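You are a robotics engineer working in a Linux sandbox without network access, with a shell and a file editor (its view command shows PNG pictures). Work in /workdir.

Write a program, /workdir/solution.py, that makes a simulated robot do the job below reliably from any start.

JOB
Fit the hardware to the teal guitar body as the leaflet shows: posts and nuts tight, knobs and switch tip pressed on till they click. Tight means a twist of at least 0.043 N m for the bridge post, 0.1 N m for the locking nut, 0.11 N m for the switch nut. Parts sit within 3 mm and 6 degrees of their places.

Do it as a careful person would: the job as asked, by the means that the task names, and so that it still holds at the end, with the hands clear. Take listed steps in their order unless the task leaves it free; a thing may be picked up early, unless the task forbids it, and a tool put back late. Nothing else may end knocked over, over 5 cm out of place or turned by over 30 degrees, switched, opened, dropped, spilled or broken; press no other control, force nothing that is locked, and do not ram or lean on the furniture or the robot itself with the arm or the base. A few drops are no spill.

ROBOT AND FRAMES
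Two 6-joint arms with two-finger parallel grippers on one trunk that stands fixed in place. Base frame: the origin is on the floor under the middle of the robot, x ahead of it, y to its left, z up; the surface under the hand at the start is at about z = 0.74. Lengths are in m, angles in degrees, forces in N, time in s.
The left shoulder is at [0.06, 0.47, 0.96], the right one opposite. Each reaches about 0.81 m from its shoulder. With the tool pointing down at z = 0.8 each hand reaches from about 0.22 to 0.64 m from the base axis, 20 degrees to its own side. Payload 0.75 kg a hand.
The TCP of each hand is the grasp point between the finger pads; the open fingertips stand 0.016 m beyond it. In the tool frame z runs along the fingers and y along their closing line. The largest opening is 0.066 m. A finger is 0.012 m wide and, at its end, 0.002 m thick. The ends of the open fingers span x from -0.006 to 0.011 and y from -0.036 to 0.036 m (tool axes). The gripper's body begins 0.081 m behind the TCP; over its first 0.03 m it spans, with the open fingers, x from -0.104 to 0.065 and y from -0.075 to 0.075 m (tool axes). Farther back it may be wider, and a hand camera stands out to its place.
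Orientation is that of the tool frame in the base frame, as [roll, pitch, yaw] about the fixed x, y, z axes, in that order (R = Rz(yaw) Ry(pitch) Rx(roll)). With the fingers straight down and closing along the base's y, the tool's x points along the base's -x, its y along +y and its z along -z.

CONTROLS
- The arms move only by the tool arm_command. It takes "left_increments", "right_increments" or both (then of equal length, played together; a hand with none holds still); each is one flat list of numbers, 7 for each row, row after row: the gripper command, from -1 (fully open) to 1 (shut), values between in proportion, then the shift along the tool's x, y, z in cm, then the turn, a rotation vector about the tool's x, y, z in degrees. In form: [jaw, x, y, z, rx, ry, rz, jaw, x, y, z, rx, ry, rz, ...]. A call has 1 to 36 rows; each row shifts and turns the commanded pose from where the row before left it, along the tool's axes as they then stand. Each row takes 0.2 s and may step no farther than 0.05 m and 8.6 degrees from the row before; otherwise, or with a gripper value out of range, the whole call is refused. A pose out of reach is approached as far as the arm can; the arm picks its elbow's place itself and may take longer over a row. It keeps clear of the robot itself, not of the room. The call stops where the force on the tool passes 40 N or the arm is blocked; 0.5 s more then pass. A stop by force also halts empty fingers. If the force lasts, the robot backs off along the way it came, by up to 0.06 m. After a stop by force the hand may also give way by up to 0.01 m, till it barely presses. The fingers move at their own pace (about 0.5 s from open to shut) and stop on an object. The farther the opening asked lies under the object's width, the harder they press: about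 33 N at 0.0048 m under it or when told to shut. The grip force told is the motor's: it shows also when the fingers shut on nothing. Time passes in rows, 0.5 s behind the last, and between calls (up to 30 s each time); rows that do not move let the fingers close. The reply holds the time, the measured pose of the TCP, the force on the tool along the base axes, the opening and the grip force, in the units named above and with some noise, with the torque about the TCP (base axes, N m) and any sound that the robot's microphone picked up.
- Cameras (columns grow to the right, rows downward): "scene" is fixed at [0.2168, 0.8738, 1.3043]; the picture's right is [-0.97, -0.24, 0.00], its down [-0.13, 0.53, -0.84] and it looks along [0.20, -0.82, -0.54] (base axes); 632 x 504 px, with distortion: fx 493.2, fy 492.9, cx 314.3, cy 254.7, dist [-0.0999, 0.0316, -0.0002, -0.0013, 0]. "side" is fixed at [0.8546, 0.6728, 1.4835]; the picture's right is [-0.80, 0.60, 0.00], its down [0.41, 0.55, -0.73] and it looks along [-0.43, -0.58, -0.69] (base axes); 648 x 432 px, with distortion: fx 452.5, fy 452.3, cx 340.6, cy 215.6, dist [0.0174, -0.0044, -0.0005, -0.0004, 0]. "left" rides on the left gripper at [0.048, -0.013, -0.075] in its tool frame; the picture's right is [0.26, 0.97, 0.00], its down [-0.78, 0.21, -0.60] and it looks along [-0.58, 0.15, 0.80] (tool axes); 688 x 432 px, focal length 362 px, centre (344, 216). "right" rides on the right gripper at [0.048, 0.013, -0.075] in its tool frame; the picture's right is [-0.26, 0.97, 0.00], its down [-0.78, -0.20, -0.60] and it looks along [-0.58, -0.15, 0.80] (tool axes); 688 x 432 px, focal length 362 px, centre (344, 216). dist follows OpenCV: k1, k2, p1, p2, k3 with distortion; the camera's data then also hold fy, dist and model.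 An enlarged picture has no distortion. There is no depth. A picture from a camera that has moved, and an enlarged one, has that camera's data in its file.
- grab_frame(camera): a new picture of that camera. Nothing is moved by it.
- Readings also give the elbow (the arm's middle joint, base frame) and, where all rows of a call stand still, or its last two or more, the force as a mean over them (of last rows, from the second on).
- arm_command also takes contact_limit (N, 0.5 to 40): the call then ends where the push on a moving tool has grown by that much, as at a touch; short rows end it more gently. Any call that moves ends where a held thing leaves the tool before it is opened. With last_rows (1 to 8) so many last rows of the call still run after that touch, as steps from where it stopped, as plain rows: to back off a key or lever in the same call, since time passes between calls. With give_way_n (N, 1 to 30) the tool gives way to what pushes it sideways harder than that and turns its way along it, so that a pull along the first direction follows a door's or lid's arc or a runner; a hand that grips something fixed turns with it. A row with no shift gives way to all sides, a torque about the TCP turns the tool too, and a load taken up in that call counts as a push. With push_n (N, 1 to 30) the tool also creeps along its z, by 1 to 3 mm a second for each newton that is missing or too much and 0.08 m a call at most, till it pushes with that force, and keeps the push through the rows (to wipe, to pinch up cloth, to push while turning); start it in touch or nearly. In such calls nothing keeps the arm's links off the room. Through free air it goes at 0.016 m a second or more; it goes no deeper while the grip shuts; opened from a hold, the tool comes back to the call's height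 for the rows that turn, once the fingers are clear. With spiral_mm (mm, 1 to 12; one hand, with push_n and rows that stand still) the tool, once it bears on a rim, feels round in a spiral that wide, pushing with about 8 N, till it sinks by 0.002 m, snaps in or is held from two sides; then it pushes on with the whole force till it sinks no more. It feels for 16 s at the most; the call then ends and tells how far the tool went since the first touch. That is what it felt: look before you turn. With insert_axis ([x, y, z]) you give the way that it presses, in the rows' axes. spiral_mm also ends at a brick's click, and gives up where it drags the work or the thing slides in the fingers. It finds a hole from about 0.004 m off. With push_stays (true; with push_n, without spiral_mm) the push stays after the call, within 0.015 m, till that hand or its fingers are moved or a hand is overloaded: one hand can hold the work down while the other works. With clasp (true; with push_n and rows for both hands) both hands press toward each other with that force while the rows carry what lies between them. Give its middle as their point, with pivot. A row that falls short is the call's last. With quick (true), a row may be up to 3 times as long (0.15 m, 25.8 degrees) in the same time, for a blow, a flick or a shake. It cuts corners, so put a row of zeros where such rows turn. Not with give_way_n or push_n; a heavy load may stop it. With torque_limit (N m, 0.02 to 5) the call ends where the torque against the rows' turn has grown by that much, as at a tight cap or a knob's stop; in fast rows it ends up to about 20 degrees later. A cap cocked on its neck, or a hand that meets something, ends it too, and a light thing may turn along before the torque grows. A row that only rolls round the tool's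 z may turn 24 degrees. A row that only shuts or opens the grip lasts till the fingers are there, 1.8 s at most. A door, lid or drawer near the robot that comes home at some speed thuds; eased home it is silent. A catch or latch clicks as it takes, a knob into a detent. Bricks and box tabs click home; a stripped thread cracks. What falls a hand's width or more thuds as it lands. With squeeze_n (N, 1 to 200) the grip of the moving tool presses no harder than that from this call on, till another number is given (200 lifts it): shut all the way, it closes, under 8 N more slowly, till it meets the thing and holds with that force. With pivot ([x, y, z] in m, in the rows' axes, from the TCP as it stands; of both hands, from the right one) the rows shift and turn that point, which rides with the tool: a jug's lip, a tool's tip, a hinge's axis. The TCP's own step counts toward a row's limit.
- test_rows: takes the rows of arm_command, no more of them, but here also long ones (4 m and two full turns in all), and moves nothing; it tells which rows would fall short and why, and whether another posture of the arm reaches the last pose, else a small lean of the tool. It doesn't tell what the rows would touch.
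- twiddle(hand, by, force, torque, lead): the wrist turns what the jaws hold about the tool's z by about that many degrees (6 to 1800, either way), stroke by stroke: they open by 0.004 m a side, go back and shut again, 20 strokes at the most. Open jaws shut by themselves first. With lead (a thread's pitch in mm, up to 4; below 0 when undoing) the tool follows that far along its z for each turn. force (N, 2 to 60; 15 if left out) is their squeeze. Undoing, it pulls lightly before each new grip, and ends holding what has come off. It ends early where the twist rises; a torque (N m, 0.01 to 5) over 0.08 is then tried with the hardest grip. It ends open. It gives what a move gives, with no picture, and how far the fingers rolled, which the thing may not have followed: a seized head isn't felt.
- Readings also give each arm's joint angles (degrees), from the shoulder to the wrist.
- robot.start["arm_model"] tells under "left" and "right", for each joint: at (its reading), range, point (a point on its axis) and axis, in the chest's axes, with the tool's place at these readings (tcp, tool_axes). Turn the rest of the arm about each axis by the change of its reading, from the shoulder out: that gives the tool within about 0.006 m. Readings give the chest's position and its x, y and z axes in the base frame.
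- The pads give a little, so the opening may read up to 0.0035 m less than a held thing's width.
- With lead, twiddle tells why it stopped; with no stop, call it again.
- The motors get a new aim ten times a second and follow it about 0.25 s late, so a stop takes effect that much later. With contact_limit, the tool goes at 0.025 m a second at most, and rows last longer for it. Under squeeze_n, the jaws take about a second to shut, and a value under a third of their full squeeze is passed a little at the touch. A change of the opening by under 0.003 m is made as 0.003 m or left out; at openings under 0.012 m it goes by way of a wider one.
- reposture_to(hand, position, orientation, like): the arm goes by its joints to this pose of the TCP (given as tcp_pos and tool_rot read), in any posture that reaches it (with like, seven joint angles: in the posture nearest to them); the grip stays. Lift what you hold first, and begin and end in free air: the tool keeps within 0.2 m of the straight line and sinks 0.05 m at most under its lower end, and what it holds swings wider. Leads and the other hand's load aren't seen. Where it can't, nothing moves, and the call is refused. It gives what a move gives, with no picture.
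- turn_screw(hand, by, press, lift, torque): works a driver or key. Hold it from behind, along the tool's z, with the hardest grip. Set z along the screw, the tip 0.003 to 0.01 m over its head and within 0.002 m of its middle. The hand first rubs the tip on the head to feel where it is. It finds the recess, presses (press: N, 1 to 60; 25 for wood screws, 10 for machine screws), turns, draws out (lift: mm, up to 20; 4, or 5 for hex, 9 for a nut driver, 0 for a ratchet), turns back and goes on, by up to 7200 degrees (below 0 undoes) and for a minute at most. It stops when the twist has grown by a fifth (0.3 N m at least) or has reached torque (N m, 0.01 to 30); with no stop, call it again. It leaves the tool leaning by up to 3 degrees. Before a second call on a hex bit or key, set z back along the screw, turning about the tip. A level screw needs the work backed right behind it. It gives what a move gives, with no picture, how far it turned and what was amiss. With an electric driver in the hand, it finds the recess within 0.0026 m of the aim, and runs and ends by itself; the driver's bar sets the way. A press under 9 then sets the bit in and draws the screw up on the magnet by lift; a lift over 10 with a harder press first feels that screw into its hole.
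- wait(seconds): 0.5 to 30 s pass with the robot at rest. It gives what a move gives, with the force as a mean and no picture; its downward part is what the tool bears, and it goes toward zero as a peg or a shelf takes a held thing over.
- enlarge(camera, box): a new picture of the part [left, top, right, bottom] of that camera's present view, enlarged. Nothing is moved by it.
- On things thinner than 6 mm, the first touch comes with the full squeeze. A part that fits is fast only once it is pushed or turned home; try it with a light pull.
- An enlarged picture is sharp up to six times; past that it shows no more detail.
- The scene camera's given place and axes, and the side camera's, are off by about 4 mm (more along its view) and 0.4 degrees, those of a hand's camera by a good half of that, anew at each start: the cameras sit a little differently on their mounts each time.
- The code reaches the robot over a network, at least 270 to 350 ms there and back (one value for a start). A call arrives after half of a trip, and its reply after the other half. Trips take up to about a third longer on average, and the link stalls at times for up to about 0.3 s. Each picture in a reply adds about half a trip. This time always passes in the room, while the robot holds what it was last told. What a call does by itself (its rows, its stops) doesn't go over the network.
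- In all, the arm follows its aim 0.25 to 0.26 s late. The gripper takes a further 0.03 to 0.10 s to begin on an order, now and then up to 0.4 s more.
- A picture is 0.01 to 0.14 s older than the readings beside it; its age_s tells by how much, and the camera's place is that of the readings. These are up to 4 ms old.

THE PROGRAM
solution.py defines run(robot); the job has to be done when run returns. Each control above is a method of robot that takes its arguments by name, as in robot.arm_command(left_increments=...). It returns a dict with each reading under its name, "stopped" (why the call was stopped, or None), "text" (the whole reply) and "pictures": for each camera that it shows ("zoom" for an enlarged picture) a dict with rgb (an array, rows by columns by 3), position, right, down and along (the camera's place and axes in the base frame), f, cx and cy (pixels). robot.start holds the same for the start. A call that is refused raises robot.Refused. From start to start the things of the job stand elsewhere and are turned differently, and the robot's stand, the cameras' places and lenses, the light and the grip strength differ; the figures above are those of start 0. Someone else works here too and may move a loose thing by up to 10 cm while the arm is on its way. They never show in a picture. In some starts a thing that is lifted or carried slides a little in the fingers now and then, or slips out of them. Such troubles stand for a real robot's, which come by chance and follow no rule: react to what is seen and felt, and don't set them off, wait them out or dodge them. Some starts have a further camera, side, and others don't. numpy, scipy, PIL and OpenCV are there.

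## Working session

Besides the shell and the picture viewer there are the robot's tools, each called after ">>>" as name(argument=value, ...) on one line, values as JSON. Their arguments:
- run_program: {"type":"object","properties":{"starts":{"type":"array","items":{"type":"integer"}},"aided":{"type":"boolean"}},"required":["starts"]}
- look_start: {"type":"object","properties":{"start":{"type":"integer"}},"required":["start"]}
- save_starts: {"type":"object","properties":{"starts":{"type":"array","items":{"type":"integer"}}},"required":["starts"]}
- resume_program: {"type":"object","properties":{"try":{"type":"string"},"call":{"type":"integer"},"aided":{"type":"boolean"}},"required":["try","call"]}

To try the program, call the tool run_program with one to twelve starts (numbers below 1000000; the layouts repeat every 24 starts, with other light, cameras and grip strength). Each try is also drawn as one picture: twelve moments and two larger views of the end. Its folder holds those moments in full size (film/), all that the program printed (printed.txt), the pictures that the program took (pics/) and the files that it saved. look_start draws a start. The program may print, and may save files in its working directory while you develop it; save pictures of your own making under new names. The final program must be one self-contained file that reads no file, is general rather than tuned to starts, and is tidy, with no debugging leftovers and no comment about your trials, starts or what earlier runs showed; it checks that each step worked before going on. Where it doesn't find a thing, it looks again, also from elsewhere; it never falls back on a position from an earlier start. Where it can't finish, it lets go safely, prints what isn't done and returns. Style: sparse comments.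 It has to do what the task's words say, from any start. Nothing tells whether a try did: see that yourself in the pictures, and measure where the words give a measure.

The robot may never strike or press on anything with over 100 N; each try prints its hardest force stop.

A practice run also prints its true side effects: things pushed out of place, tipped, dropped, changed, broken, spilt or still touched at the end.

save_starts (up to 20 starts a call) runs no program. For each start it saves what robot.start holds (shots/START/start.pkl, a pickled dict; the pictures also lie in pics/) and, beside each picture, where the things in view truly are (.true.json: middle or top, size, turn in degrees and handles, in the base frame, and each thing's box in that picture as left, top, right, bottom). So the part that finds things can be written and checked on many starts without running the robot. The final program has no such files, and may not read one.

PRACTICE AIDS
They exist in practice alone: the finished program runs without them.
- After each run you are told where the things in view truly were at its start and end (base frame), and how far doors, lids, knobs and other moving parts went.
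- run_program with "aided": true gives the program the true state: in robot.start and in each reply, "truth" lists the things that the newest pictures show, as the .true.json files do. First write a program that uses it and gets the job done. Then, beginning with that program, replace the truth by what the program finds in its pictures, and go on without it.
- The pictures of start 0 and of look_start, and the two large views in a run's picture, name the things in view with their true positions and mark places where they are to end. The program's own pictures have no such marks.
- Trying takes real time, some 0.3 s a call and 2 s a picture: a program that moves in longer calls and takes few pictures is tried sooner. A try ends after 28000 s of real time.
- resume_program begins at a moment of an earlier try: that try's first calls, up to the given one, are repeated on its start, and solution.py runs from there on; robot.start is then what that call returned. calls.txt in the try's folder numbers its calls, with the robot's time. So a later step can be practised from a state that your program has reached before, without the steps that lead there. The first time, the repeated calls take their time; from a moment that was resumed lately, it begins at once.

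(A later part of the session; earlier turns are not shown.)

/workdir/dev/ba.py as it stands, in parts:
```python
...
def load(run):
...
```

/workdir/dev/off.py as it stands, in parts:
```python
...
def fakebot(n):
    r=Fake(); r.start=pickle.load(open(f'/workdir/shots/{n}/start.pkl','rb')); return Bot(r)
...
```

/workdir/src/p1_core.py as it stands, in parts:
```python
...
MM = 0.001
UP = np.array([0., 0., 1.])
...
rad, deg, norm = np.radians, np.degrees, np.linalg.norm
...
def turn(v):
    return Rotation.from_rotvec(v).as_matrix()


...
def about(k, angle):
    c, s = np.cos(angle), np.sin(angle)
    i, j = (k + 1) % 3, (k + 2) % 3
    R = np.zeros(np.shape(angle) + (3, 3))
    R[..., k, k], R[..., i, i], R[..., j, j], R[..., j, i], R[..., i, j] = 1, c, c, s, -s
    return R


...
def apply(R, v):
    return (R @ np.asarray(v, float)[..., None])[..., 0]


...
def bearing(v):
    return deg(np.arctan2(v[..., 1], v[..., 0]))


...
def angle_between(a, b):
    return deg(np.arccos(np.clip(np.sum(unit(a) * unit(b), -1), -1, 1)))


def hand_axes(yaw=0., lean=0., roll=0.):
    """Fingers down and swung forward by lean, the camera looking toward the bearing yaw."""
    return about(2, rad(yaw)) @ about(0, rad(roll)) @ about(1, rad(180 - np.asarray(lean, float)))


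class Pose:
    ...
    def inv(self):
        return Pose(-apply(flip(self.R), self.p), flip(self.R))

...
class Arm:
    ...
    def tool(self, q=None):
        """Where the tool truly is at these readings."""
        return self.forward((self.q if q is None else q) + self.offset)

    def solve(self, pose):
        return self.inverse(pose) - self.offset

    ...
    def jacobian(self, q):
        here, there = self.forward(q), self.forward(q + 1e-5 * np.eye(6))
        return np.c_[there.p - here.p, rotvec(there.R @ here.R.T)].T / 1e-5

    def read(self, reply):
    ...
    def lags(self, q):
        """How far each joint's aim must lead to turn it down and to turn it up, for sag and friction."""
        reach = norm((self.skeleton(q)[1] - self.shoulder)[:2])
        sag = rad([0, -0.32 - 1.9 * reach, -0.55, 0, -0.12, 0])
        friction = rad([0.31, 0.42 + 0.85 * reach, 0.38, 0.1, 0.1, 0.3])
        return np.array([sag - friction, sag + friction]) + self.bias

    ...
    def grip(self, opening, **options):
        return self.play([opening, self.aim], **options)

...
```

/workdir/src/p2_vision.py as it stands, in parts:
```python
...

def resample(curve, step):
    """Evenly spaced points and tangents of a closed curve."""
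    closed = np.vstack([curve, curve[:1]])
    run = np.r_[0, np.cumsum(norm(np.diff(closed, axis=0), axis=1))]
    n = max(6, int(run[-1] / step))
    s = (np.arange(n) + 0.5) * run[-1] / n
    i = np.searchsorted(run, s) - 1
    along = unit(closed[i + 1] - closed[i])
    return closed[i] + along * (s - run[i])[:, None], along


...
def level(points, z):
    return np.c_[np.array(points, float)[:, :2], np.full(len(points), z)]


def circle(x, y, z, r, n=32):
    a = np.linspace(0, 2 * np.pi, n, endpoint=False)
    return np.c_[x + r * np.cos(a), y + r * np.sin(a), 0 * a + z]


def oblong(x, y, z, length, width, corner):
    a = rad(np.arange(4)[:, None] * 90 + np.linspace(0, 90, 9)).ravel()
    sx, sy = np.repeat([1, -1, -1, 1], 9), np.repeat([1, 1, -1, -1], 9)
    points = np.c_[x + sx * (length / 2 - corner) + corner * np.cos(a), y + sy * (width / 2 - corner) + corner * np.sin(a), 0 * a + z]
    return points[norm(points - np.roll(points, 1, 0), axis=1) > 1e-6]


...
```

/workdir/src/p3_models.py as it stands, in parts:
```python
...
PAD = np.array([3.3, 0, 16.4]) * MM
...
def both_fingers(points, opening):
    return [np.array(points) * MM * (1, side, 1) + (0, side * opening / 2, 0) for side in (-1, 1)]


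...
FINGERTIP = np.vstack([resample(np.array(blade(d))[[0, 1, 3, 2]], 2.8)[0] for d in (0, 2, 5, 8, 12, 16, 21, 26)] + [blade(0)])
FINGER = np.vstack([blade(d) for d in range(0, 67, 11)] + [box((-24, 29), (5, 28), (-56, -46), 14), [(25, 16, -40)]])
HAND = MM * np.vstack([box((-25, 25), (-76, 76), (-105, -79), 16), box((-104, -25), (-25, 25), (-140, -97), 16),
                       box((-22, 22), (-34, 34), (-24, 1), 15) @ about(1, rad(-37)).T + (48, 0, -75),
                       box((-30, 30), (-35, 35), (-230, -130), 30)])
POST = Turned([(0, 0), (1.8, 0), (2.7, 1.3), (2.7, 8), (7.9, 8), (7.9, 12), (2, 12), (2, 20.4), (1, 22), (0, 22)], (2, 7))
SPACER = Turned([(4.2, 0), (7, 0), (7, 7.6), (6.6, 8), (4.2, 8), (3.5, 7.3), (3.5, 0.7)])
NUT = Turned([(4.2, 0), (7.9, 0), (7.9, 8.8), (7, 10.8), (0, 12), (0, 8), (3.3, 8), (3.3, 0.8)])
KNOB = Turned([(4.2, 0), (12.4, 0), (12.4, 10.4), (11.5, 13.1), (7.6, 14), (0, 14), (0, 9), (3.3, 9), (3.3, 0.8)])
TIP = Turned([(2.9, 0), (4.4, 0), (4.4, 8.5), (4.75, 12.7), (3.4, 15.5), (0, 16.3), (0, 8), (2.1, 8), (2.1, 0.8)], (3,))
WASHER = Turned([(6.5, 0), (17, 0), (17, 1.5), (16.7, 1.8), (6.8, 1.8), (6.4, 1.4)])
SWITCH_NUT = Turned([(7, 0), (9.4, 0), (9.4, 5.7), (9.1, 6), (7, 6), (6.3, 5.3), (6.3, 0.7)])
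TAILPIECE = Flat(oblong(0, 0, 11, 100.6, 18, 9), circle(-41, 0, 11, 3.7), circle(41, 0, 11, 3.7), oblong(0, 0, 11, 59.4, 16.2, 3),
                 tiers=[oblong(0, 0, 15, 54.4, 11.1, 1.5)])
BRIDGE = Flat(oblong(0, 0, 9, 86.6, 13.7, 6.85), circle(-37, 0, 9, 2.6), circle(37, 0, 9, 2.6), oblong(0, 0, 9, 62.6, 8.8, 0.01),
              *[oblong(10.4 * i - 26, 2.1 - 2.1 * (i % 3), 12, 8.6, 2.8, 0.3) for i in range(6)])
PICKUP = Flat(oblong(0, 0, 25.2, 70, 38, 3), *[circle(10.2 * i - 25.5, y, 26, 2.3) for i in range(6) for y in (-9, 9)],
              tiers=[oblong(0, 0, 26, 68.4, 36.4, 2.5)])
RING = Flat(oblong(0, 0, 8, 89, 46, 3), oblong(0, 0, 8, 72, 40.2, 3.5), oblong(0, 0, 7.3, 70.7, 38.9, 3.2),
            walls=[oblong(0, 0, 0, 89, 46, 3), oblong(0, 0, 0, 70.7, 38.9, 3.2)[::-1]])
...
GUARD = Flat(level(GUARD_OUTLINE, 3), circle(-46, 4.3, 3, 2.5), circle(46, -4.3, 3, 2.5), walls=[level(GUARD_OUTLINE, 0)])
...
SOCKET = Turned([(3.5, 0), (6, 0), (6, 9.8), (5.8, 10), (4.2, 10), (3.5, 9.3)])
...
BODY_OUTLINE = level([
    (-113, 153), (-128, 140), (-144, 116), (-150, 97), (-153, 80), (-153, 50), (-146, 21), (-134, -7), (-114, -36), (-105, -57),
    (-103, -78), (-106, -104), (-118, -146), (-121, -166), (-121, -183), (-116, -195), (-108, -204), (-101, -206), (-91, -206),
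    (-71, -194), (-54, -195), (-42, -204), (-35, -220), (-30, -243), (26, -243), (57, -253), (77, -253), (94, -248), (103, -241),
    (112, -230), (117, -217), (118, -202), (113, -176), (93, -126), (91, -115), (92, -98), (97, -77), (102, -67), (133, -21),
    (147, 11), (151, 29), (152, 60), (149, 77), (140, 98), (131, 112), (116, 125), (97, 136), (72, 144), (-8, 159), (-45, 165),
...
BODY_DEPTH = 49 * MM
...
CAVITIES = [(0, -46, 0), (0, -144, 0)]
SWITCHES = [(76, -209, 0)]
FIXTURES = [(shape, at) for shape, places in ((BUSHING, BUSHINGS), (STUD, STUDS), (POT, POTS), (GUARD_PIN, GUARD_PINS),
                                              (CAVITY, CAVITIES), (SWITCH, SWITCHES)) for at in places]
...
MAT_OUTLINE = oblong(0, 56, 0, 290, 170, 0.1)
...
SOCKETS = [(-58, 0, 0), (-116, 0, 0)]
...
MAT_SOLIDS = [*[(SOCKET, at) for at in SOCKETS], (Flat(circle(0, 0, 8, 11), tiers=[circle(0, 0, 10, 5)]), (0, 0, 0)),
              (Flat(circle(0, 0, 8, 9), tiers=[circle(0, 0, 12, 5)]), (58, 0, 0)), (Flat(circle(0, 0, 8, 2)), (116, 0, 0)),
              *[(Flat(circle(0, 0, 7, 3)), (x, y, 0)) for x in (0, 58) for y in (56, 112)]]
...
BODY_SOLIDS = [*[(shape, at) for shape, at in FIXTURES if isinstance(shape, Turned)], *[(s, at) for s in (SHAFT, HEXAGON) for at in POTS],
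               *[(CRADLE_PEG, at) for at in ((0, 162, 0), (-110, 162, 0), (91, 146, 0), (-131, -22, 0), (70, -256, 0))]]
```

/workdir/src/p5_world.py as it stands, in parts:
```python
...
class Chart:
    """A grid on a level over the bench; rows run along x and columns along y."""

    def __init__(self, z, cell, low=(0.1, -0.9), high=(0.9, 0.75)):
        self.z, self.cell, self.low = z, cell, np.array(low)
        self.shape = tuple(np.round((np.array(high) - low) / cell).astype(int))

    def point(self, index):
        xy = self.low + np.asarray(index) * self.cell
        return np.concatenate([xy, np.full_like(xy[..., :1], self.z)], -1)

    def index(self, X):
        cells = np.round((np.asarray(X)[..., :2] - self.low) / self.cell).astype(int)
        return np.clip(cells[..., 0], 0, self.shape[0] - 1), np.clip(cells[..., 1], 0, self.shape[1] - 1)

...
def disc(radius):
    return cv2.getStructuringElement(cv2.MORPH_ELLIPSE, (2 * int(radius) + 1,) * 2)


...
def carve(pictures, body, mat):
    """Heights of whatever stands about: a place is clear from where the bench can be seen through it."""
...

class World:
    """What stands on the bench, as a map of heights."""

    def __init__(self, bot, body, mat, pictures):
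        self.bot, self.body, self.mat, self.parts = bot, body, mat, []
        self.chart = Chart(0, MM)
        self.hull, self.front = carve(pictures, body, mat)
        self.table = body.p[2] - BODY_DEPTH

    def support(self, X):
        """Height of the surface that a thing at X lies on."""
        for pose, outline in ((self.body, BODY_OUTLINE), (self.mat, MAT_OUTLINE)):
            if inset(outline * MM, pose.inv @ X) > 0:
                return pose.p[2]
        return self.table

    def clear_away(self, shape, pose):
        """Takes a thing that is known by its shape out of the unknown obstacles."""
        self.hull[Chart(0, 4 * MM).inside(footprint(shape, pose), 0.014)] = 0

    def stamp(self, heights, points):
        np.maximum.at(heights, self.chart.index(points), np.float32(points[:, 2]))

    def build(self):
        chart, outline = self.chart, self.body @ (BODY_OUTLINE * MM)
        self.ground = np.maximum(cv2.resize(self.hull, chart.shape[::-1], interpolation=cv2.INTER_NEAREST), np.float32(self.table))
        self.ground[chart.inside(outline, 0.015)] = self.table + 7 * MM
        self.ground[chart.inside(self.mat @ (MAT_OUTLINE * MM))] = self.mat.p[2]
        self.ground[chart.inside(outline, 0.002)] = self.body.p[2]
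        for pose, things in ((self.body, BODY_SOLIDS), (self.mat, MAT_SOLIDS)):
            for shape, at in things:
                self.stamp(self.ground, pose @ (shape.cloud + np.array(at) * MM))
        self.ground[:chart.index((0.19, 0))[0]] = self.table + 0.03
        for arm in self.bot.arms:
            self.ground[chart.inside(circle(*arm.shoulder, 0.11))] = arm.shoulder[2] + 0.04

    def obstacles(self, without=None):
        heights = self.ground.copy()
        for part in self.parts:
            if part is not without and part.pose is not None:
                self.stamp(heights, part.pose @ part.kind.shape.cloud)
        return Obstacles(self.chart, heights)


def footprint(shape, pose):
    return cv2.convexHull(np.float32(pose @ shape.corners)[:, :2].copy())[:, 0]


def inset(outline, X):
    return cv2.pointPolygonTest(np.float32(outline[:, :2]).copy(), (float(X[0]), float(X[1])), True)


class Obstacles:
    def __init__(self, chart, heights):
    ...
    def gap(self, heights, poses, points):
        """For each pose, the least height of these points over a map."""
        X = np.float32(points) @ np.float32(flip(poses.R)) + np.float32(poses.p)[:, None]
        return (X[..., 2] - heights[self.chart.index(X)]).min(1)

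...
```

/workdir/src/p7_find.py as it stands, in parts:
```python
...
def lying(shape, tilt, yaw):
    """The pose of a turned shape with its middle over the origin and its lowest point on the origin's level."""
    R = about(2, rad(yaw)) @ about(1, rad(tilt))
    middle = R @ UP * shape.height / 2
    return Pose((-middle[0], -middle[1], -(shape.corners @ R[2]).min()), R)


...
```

```bash
cd /workdir && cat > src/p8_plan.py <<'E'


# ---------------------------------------------------------------- parts and grips

SPIN = 15
LEANS = np.arange(-180, 180, 7.5)


def pad_margin(X):
    """How far points in the tool's frame lie inside the outline of the finger pads."""
    depth = PAD[2] - X[..., 2]
    return np.minimum(depth, np.minimum(X[..., 0] + 1.8 * MM + 0.355 * depth, 8.3 * MM + 0.19 * depth - X[..., 0]))


class Kind:
    """A kind of part, with the ways to hold it across its width by a band of its height, both in mm."""

    def __init__(self, name, shape, width, band, squeeze, rests=(0,), turns=2, reversible=False, along=(0,), askew=((0, 0),)):
        self.name, self.shape, self.width, self.squeeze, self.rests, self.turns = name, shape, width * MM, squeeze, rests, turns
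        self.round = isinstance(shape, Turned)
        self.spins = Pose(R=about(2, -rad(np.arange(0, 360, SPIN if self.round else 360 / turns))))
        self.sides = [Pose()] + [Pose(UP * shape.height, about(1, np.pi))] * reversible
        leans, low, high = LEANS if self.round else LEANS[abs(LEANS) < 50], *np.array(band) * MM
        ways = itertools.product((0, 180) if turns == 1 else (0,), leans, along, askew, (0.5, 3.3, 6) if self.round else (3.3,),
                                 (-2, 0, 1.5, 3, 4.5, 6.5))
        yaw, lean, x, skew, roll, across, depth = np.array([np.hstack(way) for way in ways], float).T
        R = hand_axes(yaw + skew, lean, roll)
        hands = Pose(np.c_[x * MM, 0 * x, 0 * x + (low + high) / 2] - apply(R, np.c_[across * MM, 0 * x, PAD[2] - depth * MM]), R)
        patch = np.array([(u, 0, z) for z in np.linspace(low, high, 7) for u in ((0,) if self.round else np.arange(-8, 9, 2) * MM)])
        inside = pad_margin(hands.inv[:, None] @ (patch + np.c_[x * MM, 0 * x, 0 * x][:, None]))
        margin = inside.max(1) - abs(np.sin(rad(roll))) * self.width / 2
        cover = np.clip(inside / MM, 0, 1).mean(1) * min((high - low) / (6 * MM), 1.5)
        cost = np.clip(1 - margin / (4 * MM), 0, 1) + 0.4 * np.clip(1 - cover, 0, 1) + abs(across - 3.3) / 25
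        cost += abs(x) / 60 + abs(skew) / 25 + abs(roll) / 12 + depth / 100
        good = margin > 1.4 * MM
        self.hands, self.costs = hands[good], cost[good]


POSTS = Kind('bridge post', POST, 15.8, (8, 12), 30, (52, 90, 125))
SPACERS = Kind('spacer', SPACER, 14, (0, 8), 25, (0, 90), reversible=True)
NUTS = Kind('locking nut', NUT, 15.8, (0, 8.8), 30, (0, 90, 180))
KNOBS = Kind('knob', KNOB, 24.8, (0, 10.4), 30, (0, 90, 180))
TIPS = Kind('switch tip', TIP, 9.2, (0, 12.7), 30, (0, 90, 180))
WASHERS = Kind('switch washer', WASHER, 34, (0, 1.8), 12, reversible=True)
SWITCH_NUTS = Kind('switch nut', SWITCH_NUT, 18.8, (0, 6), 30, (0, 90), reversible=True)
TAILPIECES = Kind('tailpiece', TAILPIECE, 18, (0, 11), 30, along=(-24, -12, 0, 12, 24))
BRIDGES = Kind('bridge', BRIDGE, 13.7, (0, 9), 30, along=(-20, -10, 0, 10, 20))
PICKUPS = Kind('pickup', PICKUP, 38, (14, 25), 30, along=(-12, 0, 12))
RINGS = Kind('pickup ring', RING, 46, (0, 8), 15, along=(-24, -12, 0, 12, 24))
GUARDS = Kind('finger guard', GUARD, 43, (0, 3), 15, turns=1, along=(-12, 0, 12, 24))


class Part:
    def __init__(self, kind, pose=None):
        self.kind, self.pose, self.grip, self.last, self.fitted = kind, pose, None, None, False

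    def middle(self, pose=None):
        return (pose or self.pose) @ (UP * self.kind.shape.height / 2)


class Place:
    """Where a part goes; entry is the height above that at which it meets its guide, and marks are (shape, pose) to aim by."""

    def __init__(self, pose, entry=0., marks=(), finish=None, start=0., twist=0., cost=0.):
        self.pose, self.entry, self.marks, self.cost = pose, entry * MM, marks, cost
        self.finish, self.start, self.twist = finish, start * MM, twist


def squared(kind, pose):
    """The same pose of a round part, spun so that its y axis is level."""
    if not kind.round:
        return pose
    return Pose(pose.p, about(2, rad(bearing(pose.axis))) @ about(1, rad(angle_between(pose.axis, UP))))


def stances(kind, pose):
    """All poses in which a part looks the same, in the order of a clockwise turn."""
    found = [squared(kind, pose @ side) @ kind.spins for side in kind.sides]
    return Pose(np.vstack([f[:].p for f in found]), np.vstack([f.R for f in found]))


def fingertip_gap(obstacles, heights, tools, opening):
    return obstacles.gap(heights, tools, np.vstack(both_fingers(FINGERTIP, opening)))


def rate(arm, obstacles, kind, pose, hands):
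    """For each stance of a part and each way to hold it, the joint angles and a cost that is endless where it can't be done."""
    tools = stances(kind, pose)[:, None] @ hands
    q, lean, slant = arm.solve(tools), angle_between(tools.axis, -UP), deg(np.arcsin(np.clip(abs(tools.R[..., 2, 1]), 0, 1)))
    room, cost = arm.room(q), np.full(lean.shape, np.inf)
    able = (room > 3) & (q[..., 2] > rad(32)) & (lean < 54) & (slant < 32) & (abs(q[..., 3]) < rad(100))
    for i in np.array_split(np.argwhere(able), 1 + able.sum() // 500) if able.any() else ():
        i, opening = tuple(i.T), kind.width + 5 * MM
        tips = np.minimum(*[fingertip_gap(obstacles, obstacles.close, tools[i], gap) for gap in (kind.width, opening)])
        if not (tips > 0.7 * MM).any():
            continue
        i, tips = tuple(k[tips > 0.7 * MM] for k in i), tips[tips > 0.7 * MM]
        hand = obstacles.gap(obstacles.wide, tools[i], np.vstack([HAND, *both_fingers(FINGER[8:], opening)]))
        snug = fingertip_gap(obstacles, obstacles.near, tools[i], opening + 2 * MM) < 0.5 * MM
        cost[i] = np.where(hand > 3 * MM, 0.4 * snug + 0.5 * np.clip(1 - tips / (2 * MM), 0, 1) + 0.5 * np.clip(1 - hand / 0.012, 0, 1), np.inf)
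    strain = np.clip(1 - room / 12, 0, 1) + np.clip(1 - (deg(q[..., 2]) - 32) / 25, 0, 1) + np.clip(1 - deg(q[..., 4]) / 35, 0, 1)
    return cost + 0.5 * strain + 0.4 * (lean / 50) ** 2 + slant / 60 + 0.03 * q[..., 5] ** 2, q


def arcs(cost, q):
    """How many degrees a held round part can be turned clockwise from each stance."""
    cost, q = cost.reshape(-1, 360 // SPIN, cost.shape[-1]), q.reshape(-1, 360 // SPIN, *q.shape[1:])
    link = np.isfinite(cost + np.roll(cost, -1, 1)) & (abs(q - np.roll(q, -1, 1)).max(-1) < rad(35))
    return SPIN * np.cumprod([np.roll(link, -k, 1) for k in range(20)], 0).sum(0).reshape(-1, cost.shape[-1])


def rate_place(arm, obstacles, kind, place, hands):
    """Like rate, with the cost of what has to be done at the place."""
    cost, q = rate(arm, obstacles, kind, place.pose + UP * place.start * (place.finish == 'screw'), hands)
    lean = angle_between((stances(kind, place.pose)[:, None] @ hands).axis, -UP)
    if place.finish == 'screw':
        arc = arcs(cost, q)
        cost = np.where(arc >= 75, 0.3 * cost + 100 / np.maximum(arc, 1), np.inf)
    return cost + (lean / (33 if place.finish else 60)) ** 2 * (place.entry > 0) + place.cost, q


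def free_spots(world, obstacles, shape, pose, spare):
    """Points of the bench and the body with flat room for a shape in this attitude."""
    chart = Chart(0, 4 * MM)
    outline = np.round(footprint(shape, Pose(R=pose.R) + pose.p * (1, 1, 0))[:, ::-1] / chart.cell).astype(np.int32) + 25
    room = cv2.dilate(cv2.fillConvexPoly(np.zeros((51, 51), np.uint8), outline, 1), disc(spare / chart.cell))
    high, low = cv2.dilate(obstacles.near[::4, ::4], room), cv2.erode(world.floor[::4, ::4], room)
    cells = np.argwhere((high - low < MM) & (low > world.table - MM))
    return np.c_[chart.point(cells)[:, :2], low[tuple(cells.T)]]


def stagings(world, obstacles, part, X, tilts, rng):
    """Places where a part can be set down to be taken anew: within easy reach near X, and between the arms."""
    kind, places = part.kind, []
    for tilt in tilts:
        yaws = np.arange(0, 360 / kind.turns, 22.5) if not kind.round else np.arange(0, 360, 45) if tilt else (0, 0)
        for yaw in yaws:
            pose = lying(kind.shape, tilt, yaw) if kind.round else Pose(R=about(2, rad(yaw)))
            spots = free_spots(world, obstacles, kind.shape, pose, (0.024 if tilt else 0.016) if kind.round else 0.008)
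            far = np.array([norm((spots - arm.shoulder)[:, :2], axis=1) for arm in world.bot.arms])
            luck = 0.03 * norm(spots[:, :2] - rng.uniform((0.3, -0.3), (0.6, 0.3)), axis=1) / 0.1
            for badness in (abs(far.min(0) - 0.43) + 0.5 * norm(spots - X, axis=1), far.max(0)) if len(spots) else ():
                places.append(Place(pose + spots[(badness + luck).argmin()], cost=0.3 * bool(tilt)))
    return places


def plan(world, part, seat, holder, rng, daring=0.):
    """The next move on the cheapest way to the seat: an arm, the part's stance, the hand's pose on it, and a place."""
    kind, obstacles, arms = part.kind, world.obstacles(part), world.bot.arms
    hands, costs, here = kind.hands, kind.costs + daring * rng.random(len(kind.costs)), holder.tool() @ part.grip if holder else part.pose
    if holder:
        hands, costs = Pose(np.vstack([part.grip.inv.p, hands.p]), np.vstack([part.grip.inv.R[None], hands.R])), np.r_[9, costs]
        first = np.where(np.outer([arm is holder for arm in arms], np.arange(len(costs)) == 0), 0, np.inf)
    else:
        takes = np.array([rate(arm, obstacles, kind, here, hands)[0] for arm in arms])
        first = takes.min(1) + costs
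    if np.isinf(first).all():
        return None
    sockets = [Place(pose + UP * 2 * MM, 8, [(SOCKET, pose)]) for pose in (world.mat @ Pose(np.array(at) * MM) for at in SOCKETS)
               if kind is POSTS and all(p is part or p.pose is None or norm((p.middle() - pose.p)[:2]) > 0.02 for p in world.parts)]
    places, puts = [], []
    for hops, tilts in enumerate((None, [t for t in kind.rests if t < 60], [t for t in kind.rests if t == 90])):
        more = stagings(world, obstacles, part, here.p, tilts, rng) + sockets * (hops == 1) if hops else [seat]
        places += more
        puts += [[rate_place(arm, obstacles, kind, place, hands)[0].min(0) for arm in arms] for place in more]
        values = np.r_[0, np.full(len(places) - 1, np.inf)]
        for _ in range(3):
            onward = (np.array(puts) + values[:, None, None]).min(0)
            values[1:] = 1 + (np.array(puts)[1:] + costs + onward).min((1, 2), initial=np.inf)
        totals = np.array(puts) + values[:, None, None] + first
        if totals.min() < 2.2 + 2.3 * hops:
            break
    if np.isinf(totals.min()):
        return None
    k, a, g = np.unravel_index(totals.argmin(), totals.shape)
    return arms[a], None if holder else stances(kind, here)[takes[a, :, g].argmin()], hands[g], places[k], totals.min()
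E
python - <<'E'
s=open('/workdir/src/p5_world.py').read()
a=s.index('class World:'); b=s.index('def footprint(')
s=s[:a]+'''class World:
    """What stands on the bench, as maps of heights: floor holds what things can lie on, ground all that stays put."""

    def __init__(self, bot, body, mat, pictures):
        self.bot, self.parts, self.chart = bot, [], Chart(0, MM)
        self.hull, self.front = carve(pictures, body, mat)
        self.build(body, mat)

    def support(self, X):
        return max(float(self.floor[self.chart.index(X)]), self.table)

    def clear_away(self, shape, pose):
        """Takes a thing that is known by its shape out of the unknown obstacles."""
        self.hull[Chart(0, 4 * MM).inside(footprint(shape, pose), 0.014)] = 0

    def stamp(self, heights, points):
        np.maximum.at(heights, self.chart.index(points), np.float32(points[:, 2]))

    def build(self, body, mat):
        self.body, self.mat, self.table = body, mat, body.p[2] - BODY_DEPTH
        chart, outline = self.chart, body @ (BODY_OUTLINE * MM)
        self.floor = np.full(chart.shape, self.table, np.float32)
        self.floor[:chart.index((self.front + 0.01, 0))[0]] -= 0.1
        self.floor[:, chart.index(mat @ (0, 0.145, 0))[1]:] -= 2 * MM
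        self.floor[chart.inside(outline, 0.014)] = self.table + 7 * MM
        self.floor[chart.inside(mat @ (MAT_OUTLINE * MM))] = mat.p[2]
        self.floor[chart.inside(outline)] = body.p[2]
        for hollow in HOLLOWS:
            self.floor[chart.inside(body @ (hollow * MM))] = body.p[2] + hollow[0, 2] * MM
        clutter = cv2.resize(self.hull, chart.shape[::-1], interpolation=cv2.INTER_NEAREST)
        clutter[chart.inside(outline, 0.015) | chart.inside(mat @ (MAT_OUTLINE * MM))] = 0
        self.ground = np.maximum(np.maximum(clutter, self.floor), np.float32(self.table))
        for pose, things in ((body, BODY_SOLIDS), (mat, MAT_SOLIDS)):
            for shape, at in things:
                self.stamp(self.ground, pose @ (shape.cloud + np.array(at) * MM))
        self.ground[:chart.index((0.19, 0))[0]] = self.table + 0.03
        for arm in self.bot.arms:
            self.ground[chart.inside(circle(*arm.shoulder, 0.11))] = arm.shoulder[2] + 0.04

    def obstacles(self, without=None):
        heights = self.ground.copy()
        for part in self.parts:
            if part is not without and part.pose is not None:
                self.stamp(heights, part.pose @ part.kind.shape.cloud)
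        return Obstacles(self.chart, heights)


'''+s[b:]
s=s.replace('''def inset(outline, X):
    return cv2.pointPolygonTest(np.float32(outline[:, :2]).copy(), (float(X[0]), float(X[1])), True)


''','')
s=s.replace("low=(0.1, -0.9), high=(0.9, 0.75)","low=(0.1, -0.9), high=(0.9, 0.752)")
open('/workdir/src/p5_world.py','w').write(s)
s=open('/workdir/src/p3_models.py').read()
s=s.replace("FIXTURES = [","HOLLOWS = [*[oblong(x, y, -11, 71, 39, 3) for x, y, z in CAVITIES], oblong(0, -211, -16, 58, 72, 3)]\nFIXTURES = [")
open('/workdir/src/p3_models.py','w').write(s)
s=open('/workdir/src/p2_vision.py').read()
s=s.replace('''def resample(curve, step):''','''class Above:
    """What shows of a shape above a height in mm."""

    def __init__(self, shape, z):
        self.shape, self.z = shape, z * MM

    def edges(self, eye, step):
        edges = np.array(self.shape.edges(eye, step))
        return edges[:, edges[0, :, 2] > self.z]


def resample(curve, step):''')
open('/workdir/src/p2_vision.py','w').write(s)
E
cat > /tmp/k1.py <<'E'
exec(open('/workdir/dev/off.py').read())
for k in (POSTS,SPACERS,NUTS,KNOBS,TIPS,WASHERS,SWITCH_NUTS,TAILPIECES,BRIDGES,PICKUPS,RINGS,GUARDS): print(k.name,len(k.costs),k.costs.min(),k.costs.max())
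E
python /tmp/k1.py; python - <<'E'
import json,glob
d=json.load(open(glob.glob('/workdir/shots/7/pics/*scene*.true.json')[0])); print(d.keys()); print(d['things'][0]); print({k:v for k,v in d.items() if k!='things'})
E
```

```text
bridge post 648 0.16333333333333336 1.0664765689353704
spacer 718 0.03 1.0262107046530093
locking nut 720 0.03 1.0080818568791563
knob 728 0.03 0.9483637409049154
switch tip 738 0.03 0.962546729102876
switch washer 576 0.32499999999999996 1.0319999999999998
switch nut 664 0.03 0.9941428571428568
tailpiece 390 0.065 0.8065000000000001
bridge 390 0.051288940919061755 0.9930952380952385
pickup 234 0.065 0.6065000000000011
pickup ring 390 0.065 1.2094532627865968
finger guard 560 0.2872333912221839 1.394681184361819
dict_keys(['time_s', 'things'])
{'name': 'covered pickup', 'centre': [0.359, -0.239, 0.753], 'size': [0.038, 0.07, 0.026], 'yaw': -64.0, 'tilt': 0, 'foot_top_z': [0.74, 0.766], 'box': [358, 212, 388, 229]}
{'time_s': 0.0}
```

```bash
cd /workdir && cat > /tmp/s1.py <<'E'
exec(open('/workdir/dev/off.py').read())
rows=[]
for f in sorted(glob.glob('/workdir/runs/0*/log.pkl')):
    L=pickle.load(open(f,'rb'))
    if not L or not isinstance(L[0],dict): continue
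    n=int(f.split('start')[1].split('/')[0]); b=fakebot(n%24); ok=[True,True]
    for l in L:
        for i,arm in enumerate(b.arms):
            if l['name'] in('twiddle',) or l['r'].get('stopped') or 'push_n' in l['kw']: ok[i]=False
            if l['name']=='reposture_to' and l['kw']['hand']==arm.side: ok[i]=True
            if l['name']=='arm_command' and arm.side+'_increments' in l['kw'] and ok[i] and 'qs' in l:
                arm.read(l['r']); w=np.r_[l['r'][arm.side+'_contact_force'],arm.torque]
                tau=arm.jacobian(arm.q).T@w
                rows.append(np.r_[deg(l['aims'][i]-arm.q-arm.lags(arm.q).mean(0)),tau,w,int(f.split('/')[3][:3]),n])
R=np.array(rows); print(R.shape)
for j in range(6):
    k=abs(R[:,j])<6
    A=np.polyfit(R[k,j],R[k,6+j],1); print('j',j+1,'Nm/deg',A,'res',np.std(R[k,6+j]-np.polyval(A,R[k,j])),'range',R[k,j].min(),R[k,j].max())
big=R[norm(R[:,12:15],axis=1)>9]; print(big[:40])
E
python /tmp/s1.py
```

```text
(1370, 20)
j 1 Nm/deg [-0.37 -0.04] res 0.3344726942045417 range -0.7330620568739038 0.8851185925188689
j 2 Nm/deg [-0.09  0.08] res 0.7056249233616865 range -1.9992167227136792 2.2459332403440047
j 3 Nm/deg [-0.9  -0.05] res 1.0296048705172993 range -3.510681908932534 4.632560787685774
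j 4 Nm/deg [-0.05  0.01] res 0.11374584412446881 range -1.2542898418533457 1.4118787198977611
j 5 Nm/deg [ 0.16 -0.05] res 0.9010625734817781 range -2.491637157303848 1.8089055900529476
j 6 Nm/deg [-0.09 -0.  ] res 0.036034269007487095 range -1.2877639553584566 1.2366502865256344
[[ 0.11  1.05 -0.86 -0.1   0.33  0.19 -0.18  1.21  1.97  0.2   1.81 -0.04 -6.7   6.3  -1.3  -0.01  0.02 -0.05 13.    0.  ]
 [-0.05 -1.05  0.98  0.28 -0.23  0.21  0.   -0.84 -2.1   0.08 -2.02 -0.04  8.8  -4.    1.7   0.02 -0.08 -0.02 13.    0.  ]
 [-0.05 -0.48 -0.06  0.02  0.65 -0.24 -0.22 -0.35 -1.74  0.07 -1.66  0.03  7.7  -4.7   0.6  -0.01 -0.03  0.04 13.    0.  ]
 [ 0.28 -0.74  0.09  0.15  0.02  0.11  0.11 -0.7  -2.08  0.29 -1.59 -0.01  7.5   5.2   0.6  -0.04  0.06  0.04 13.    0.  ]
 [-0.03 -0.4  -0.47 -0.04  0.55  0.14  0.18 -0.42 -1.81  0.02 -1.73 -0.06  9.    0.4   0.8  -0.02  0.08  0.06 13.    0.  ]
 [ 0.19  0.79 -0.44 -0.22 -0.15  0.31 -0.97  1.52  2.37  0.03  2.15 -0.05 -7.1   8.3  -1.7  -0.03  0.01 -0.07 13.    1.  ]
 [-0.22  0.9  -0.35 -0.32  0.08  0.49 -0.28  1.14  2.02  0.06  1.77 -0.07 -6.7   6.4  -1.3  -0.04  0.   -0.07 13.    1.  ]
 [-0.02  0.69 -0.16  0.28 -0.29  0.22 -0.22  0.51  1.87 -0.14  1.91 -0.06 -6.   -7.    0.   -0.11  0.02  0.05 13.    1.  ]
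 [-0.01 -0.95  0.59  0.26  0.14  0.45 -0.55 -0.97 -2.16 -0.09 -1.97 -0.06  8.9  -3.    1.9   0.01 -0.08 -0.04 13.   13.  ]
 [-0.21  0.9  -0.58 -0.08  0.45  0.53 -0.21  1.21  2.11  0.1   1.83 -0.09 -7.    6.5  -1.4  -0.04  0.01 -0.09 13.   13.  ]
 [ 0.09  1.2  -0.99 -0.3   0.36  0.34 -0.03  0.8   1.84  0.13  1.65 -0.07 -7.9   4.4  -2.   -0.04  0.   -0.07 13.   13.  ]
 [ 0.26 -0.88  0.46  0.44 -0.31 -0.33 -0.88 -0.89 -2.34  0.02 -1.85 -0.02  9.    4.3   0.8  -0.07  0.03  0.03 13.   13.  ]
 [-0.15  0.28  0.21  0.1  -0.12  0.15 -0.21  1.26  2.29 -0.09  1.93 -0.04 -6.1  -7.1  -1.3  -0.05  0.02  0.04 13.   15.  ]
 [ 0.28  1.29 -1.43 -0.26  0.57  0.14 -1.27  1.16  2.1  -0.11  1.98 -0.02 -6.2   8.1  -1.2  -0.03 -0.01 -0.04 13.   17.  ]
 [ 0.01 -1.2   0.97  0.16 -0.14  0.13 -0.35 -1.16 -2.35  0.   -2.14 -0.05  9.6  -3.7   2.3   0.01 -0.05 -0.04 13.   17.  ]
 [-0.24 -0.41 -0.01  0.36  0.34 -0.28 -0.07 -0.42 -1.85  0.1  -1.61  0.1   7.9  -5.3   1.    0.11  0.05  0.06 13.   17.  ]
 [-0.04  1.71 -2.12 -0.24  1.22  0.04 -0.1   1.34  2.04  0.16  1.52 -0.07 -7.4   4.3  -3.   -0.06  0.02 -0.06 13.   17.  ]
 [ 0.01 -0.59 -0.45  0.09  0.59 -0.14  0.31 -0.02 -1.83  0.11 -1.77  0.05  9.    0.2  -0.1   0.02  0.02  0.05 13.   17.  ]
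 [ 0.24  1.19 -0.92 -0.39  0.2   0.3  -1.36  1.14  1.98 -0.17  1.88 -0.09 -5.6   7.9  -1.2  -0.01  0.   -0.1  13.   18.  ]
 [-0.17  0.05 -1.51  0.38  1.14  0.54 -0.4  -0.92 -2.2  -0.08 -2.02 -0.02  9.   -3.4   1.8   0.05 -0.09  0.   13.   18.  ]
 [ 0.15 -0.65  0.34 -0.17  0.26  0.44  0.1  -0.34 -2.03 -0.18 -1.82 -0.01  4.4   8.3   1.1  -0.03  0.02  0.   13.   18.  ]
 [ 0.    1.13 -0.95  0.26 -0.04  0.35  0.12  1.49  2.39  0.    1.91 -0.03 -6.4  -6.5  -1.7  -0.07  0.01  0.02 13.   18.  ]
 [ 0.06 -0.47 -0.39  0.42  0.4  -0.35 -0.64 -0.03 -1.87  0.02 -1.75  0.01  8.9   4.8  -0.5  -0.08  0.06  0.01 13.   18.  ]
 [-0.26 -0.67  0.19  0.18  0.43 -0.52 -0.17 -0.56 -1.9   0.04 -1.73  0.01  8.1  -5.    1.    0.03 -0.06  0.   13.   21.  ]
 [-0.06 -0.82 -0.19  0.09  0.42 -0.25 -0.98 -0.6  -2.02  0.01 -1.66  0.03  8.3   3.8   0.4  -0.05  0.07 -0.01 13.   21.  ]
 [ 0.28  1.71 -2.09 -0.35  0.91  0.31 -0.82  1.12  2.02 -0.01  1.88 -0.08 -6.2   7.2  -1.1   0.01  0.02 -0.08 13.   23.  ]
 [ 0.06  1.03 -0.96  0.01  0.45  0.17 -0.83  0.27  1.47 -0.09  1.72 -0.02 -6.1   7.1   0.1  -0.05 -0.04 -0.05 13.    4.  ]
 [-0.04 -0.75  0.31  0.35  0.19  0.44 -0.44 -0.39 -1.79 -0.12 -1.88 -0.06  8.8  -3.1   1.    0.06 -0.04 -0.05 13.    4.  ]
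 [ 0.2  -0.38  2.46 -0.04 -1.22  0.79 -0.53  0.95  1.87 -0.05  1.62 -0.06 -7.6   5.3  -2.4  -0.05 -0.04 -0.07 13.    4.  ]
 [-0.01 -0.75  0.38 -0.17  0.12  0.34  0.59 -0.64 -2.1  -0.04 -1.72 -0.07  3.4   8.2   1.7  -0.04  0.03  0.06 13.    4.  ]
 [ 0.14 -1.27  0.72  0.21 -0.01 -0.47 -0.69 -0.57 -2.02  0.11 -1.67  0.04  8.2   4.2   0.4  -0.02  0.07 -0.01 13.    4.  ]
 [-0.08  1.37 -1.77 -0.36  1.22  0.4  -0.44  1.09  1.96 -0.01  1.58 -0.04 -1.7   8.7  -1.9  -0.06  0.01 -0.05 13.    5.  ]
 [-0.23  1.14 -1.16 -0.39  0.68  0.53 -0.28  0.81  1.83  0.06  1.76 -0.06 -6.6   6.3  -0.7  -0.05  0.01 -0.06 13.    5.  ]
 [ 0.17  0.39  0.18  0.04 -0.25  0.6  -0.76  0.9   2.09 -0.3   1.91 -0.05 -5.8  -8.   -0.8   0.   -0.06  0.04 13.    5.  ]
 [-0.25  0.01  0.83 -0.33 -0.05  0.33 -0.55  0.84  1.79 -0.03  1.65 -0.09 -1.4   8.9  -1.3  -0.04  0.07 -0.08 13.    8.  ]
 [ 0.08  1.38 -2.07 -0.3   1.3   0.12 -0.67  1.18  2.   -0.08  1.53 -0.06 -7.2   5.5  -2.8  -0.08 -0.05 -0.07 13.    8.  ]
 [-0.09  0.29  0.56 -0.13 -0.16  0.55 -0.27  0.94  1.97  0.13  1.5  -0.05 -8.7   1.6  -2.6  -0.02  0.   -0.05 13.    8.  ]
 [ 0.33 -0.67 -0.16  0.52  0.27 -0.42 -0.53 -0.11 -1.76  0.07 -1.62  0.02  8.1   4.4  -0.4  -0.04  0.05 -0.01 13.    8.  ]
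 [-0.11  0.8  -0.33 -0.2   0.05  0.08 -0.84  1.39  2.34  0.03  1.77 -0.04 -7.8  -4.2  -1.6   0.05  0.02  0.04 13.    8.  ]
 [-0.22  2.11 -2.48 -0.22  0.94  0.08 -0.15  1.31  2.3   0.11  1.87 -0.04 -2.7   9.9  -2.3  -0.02  0.01 -0.04 13.    9.  ]]
```

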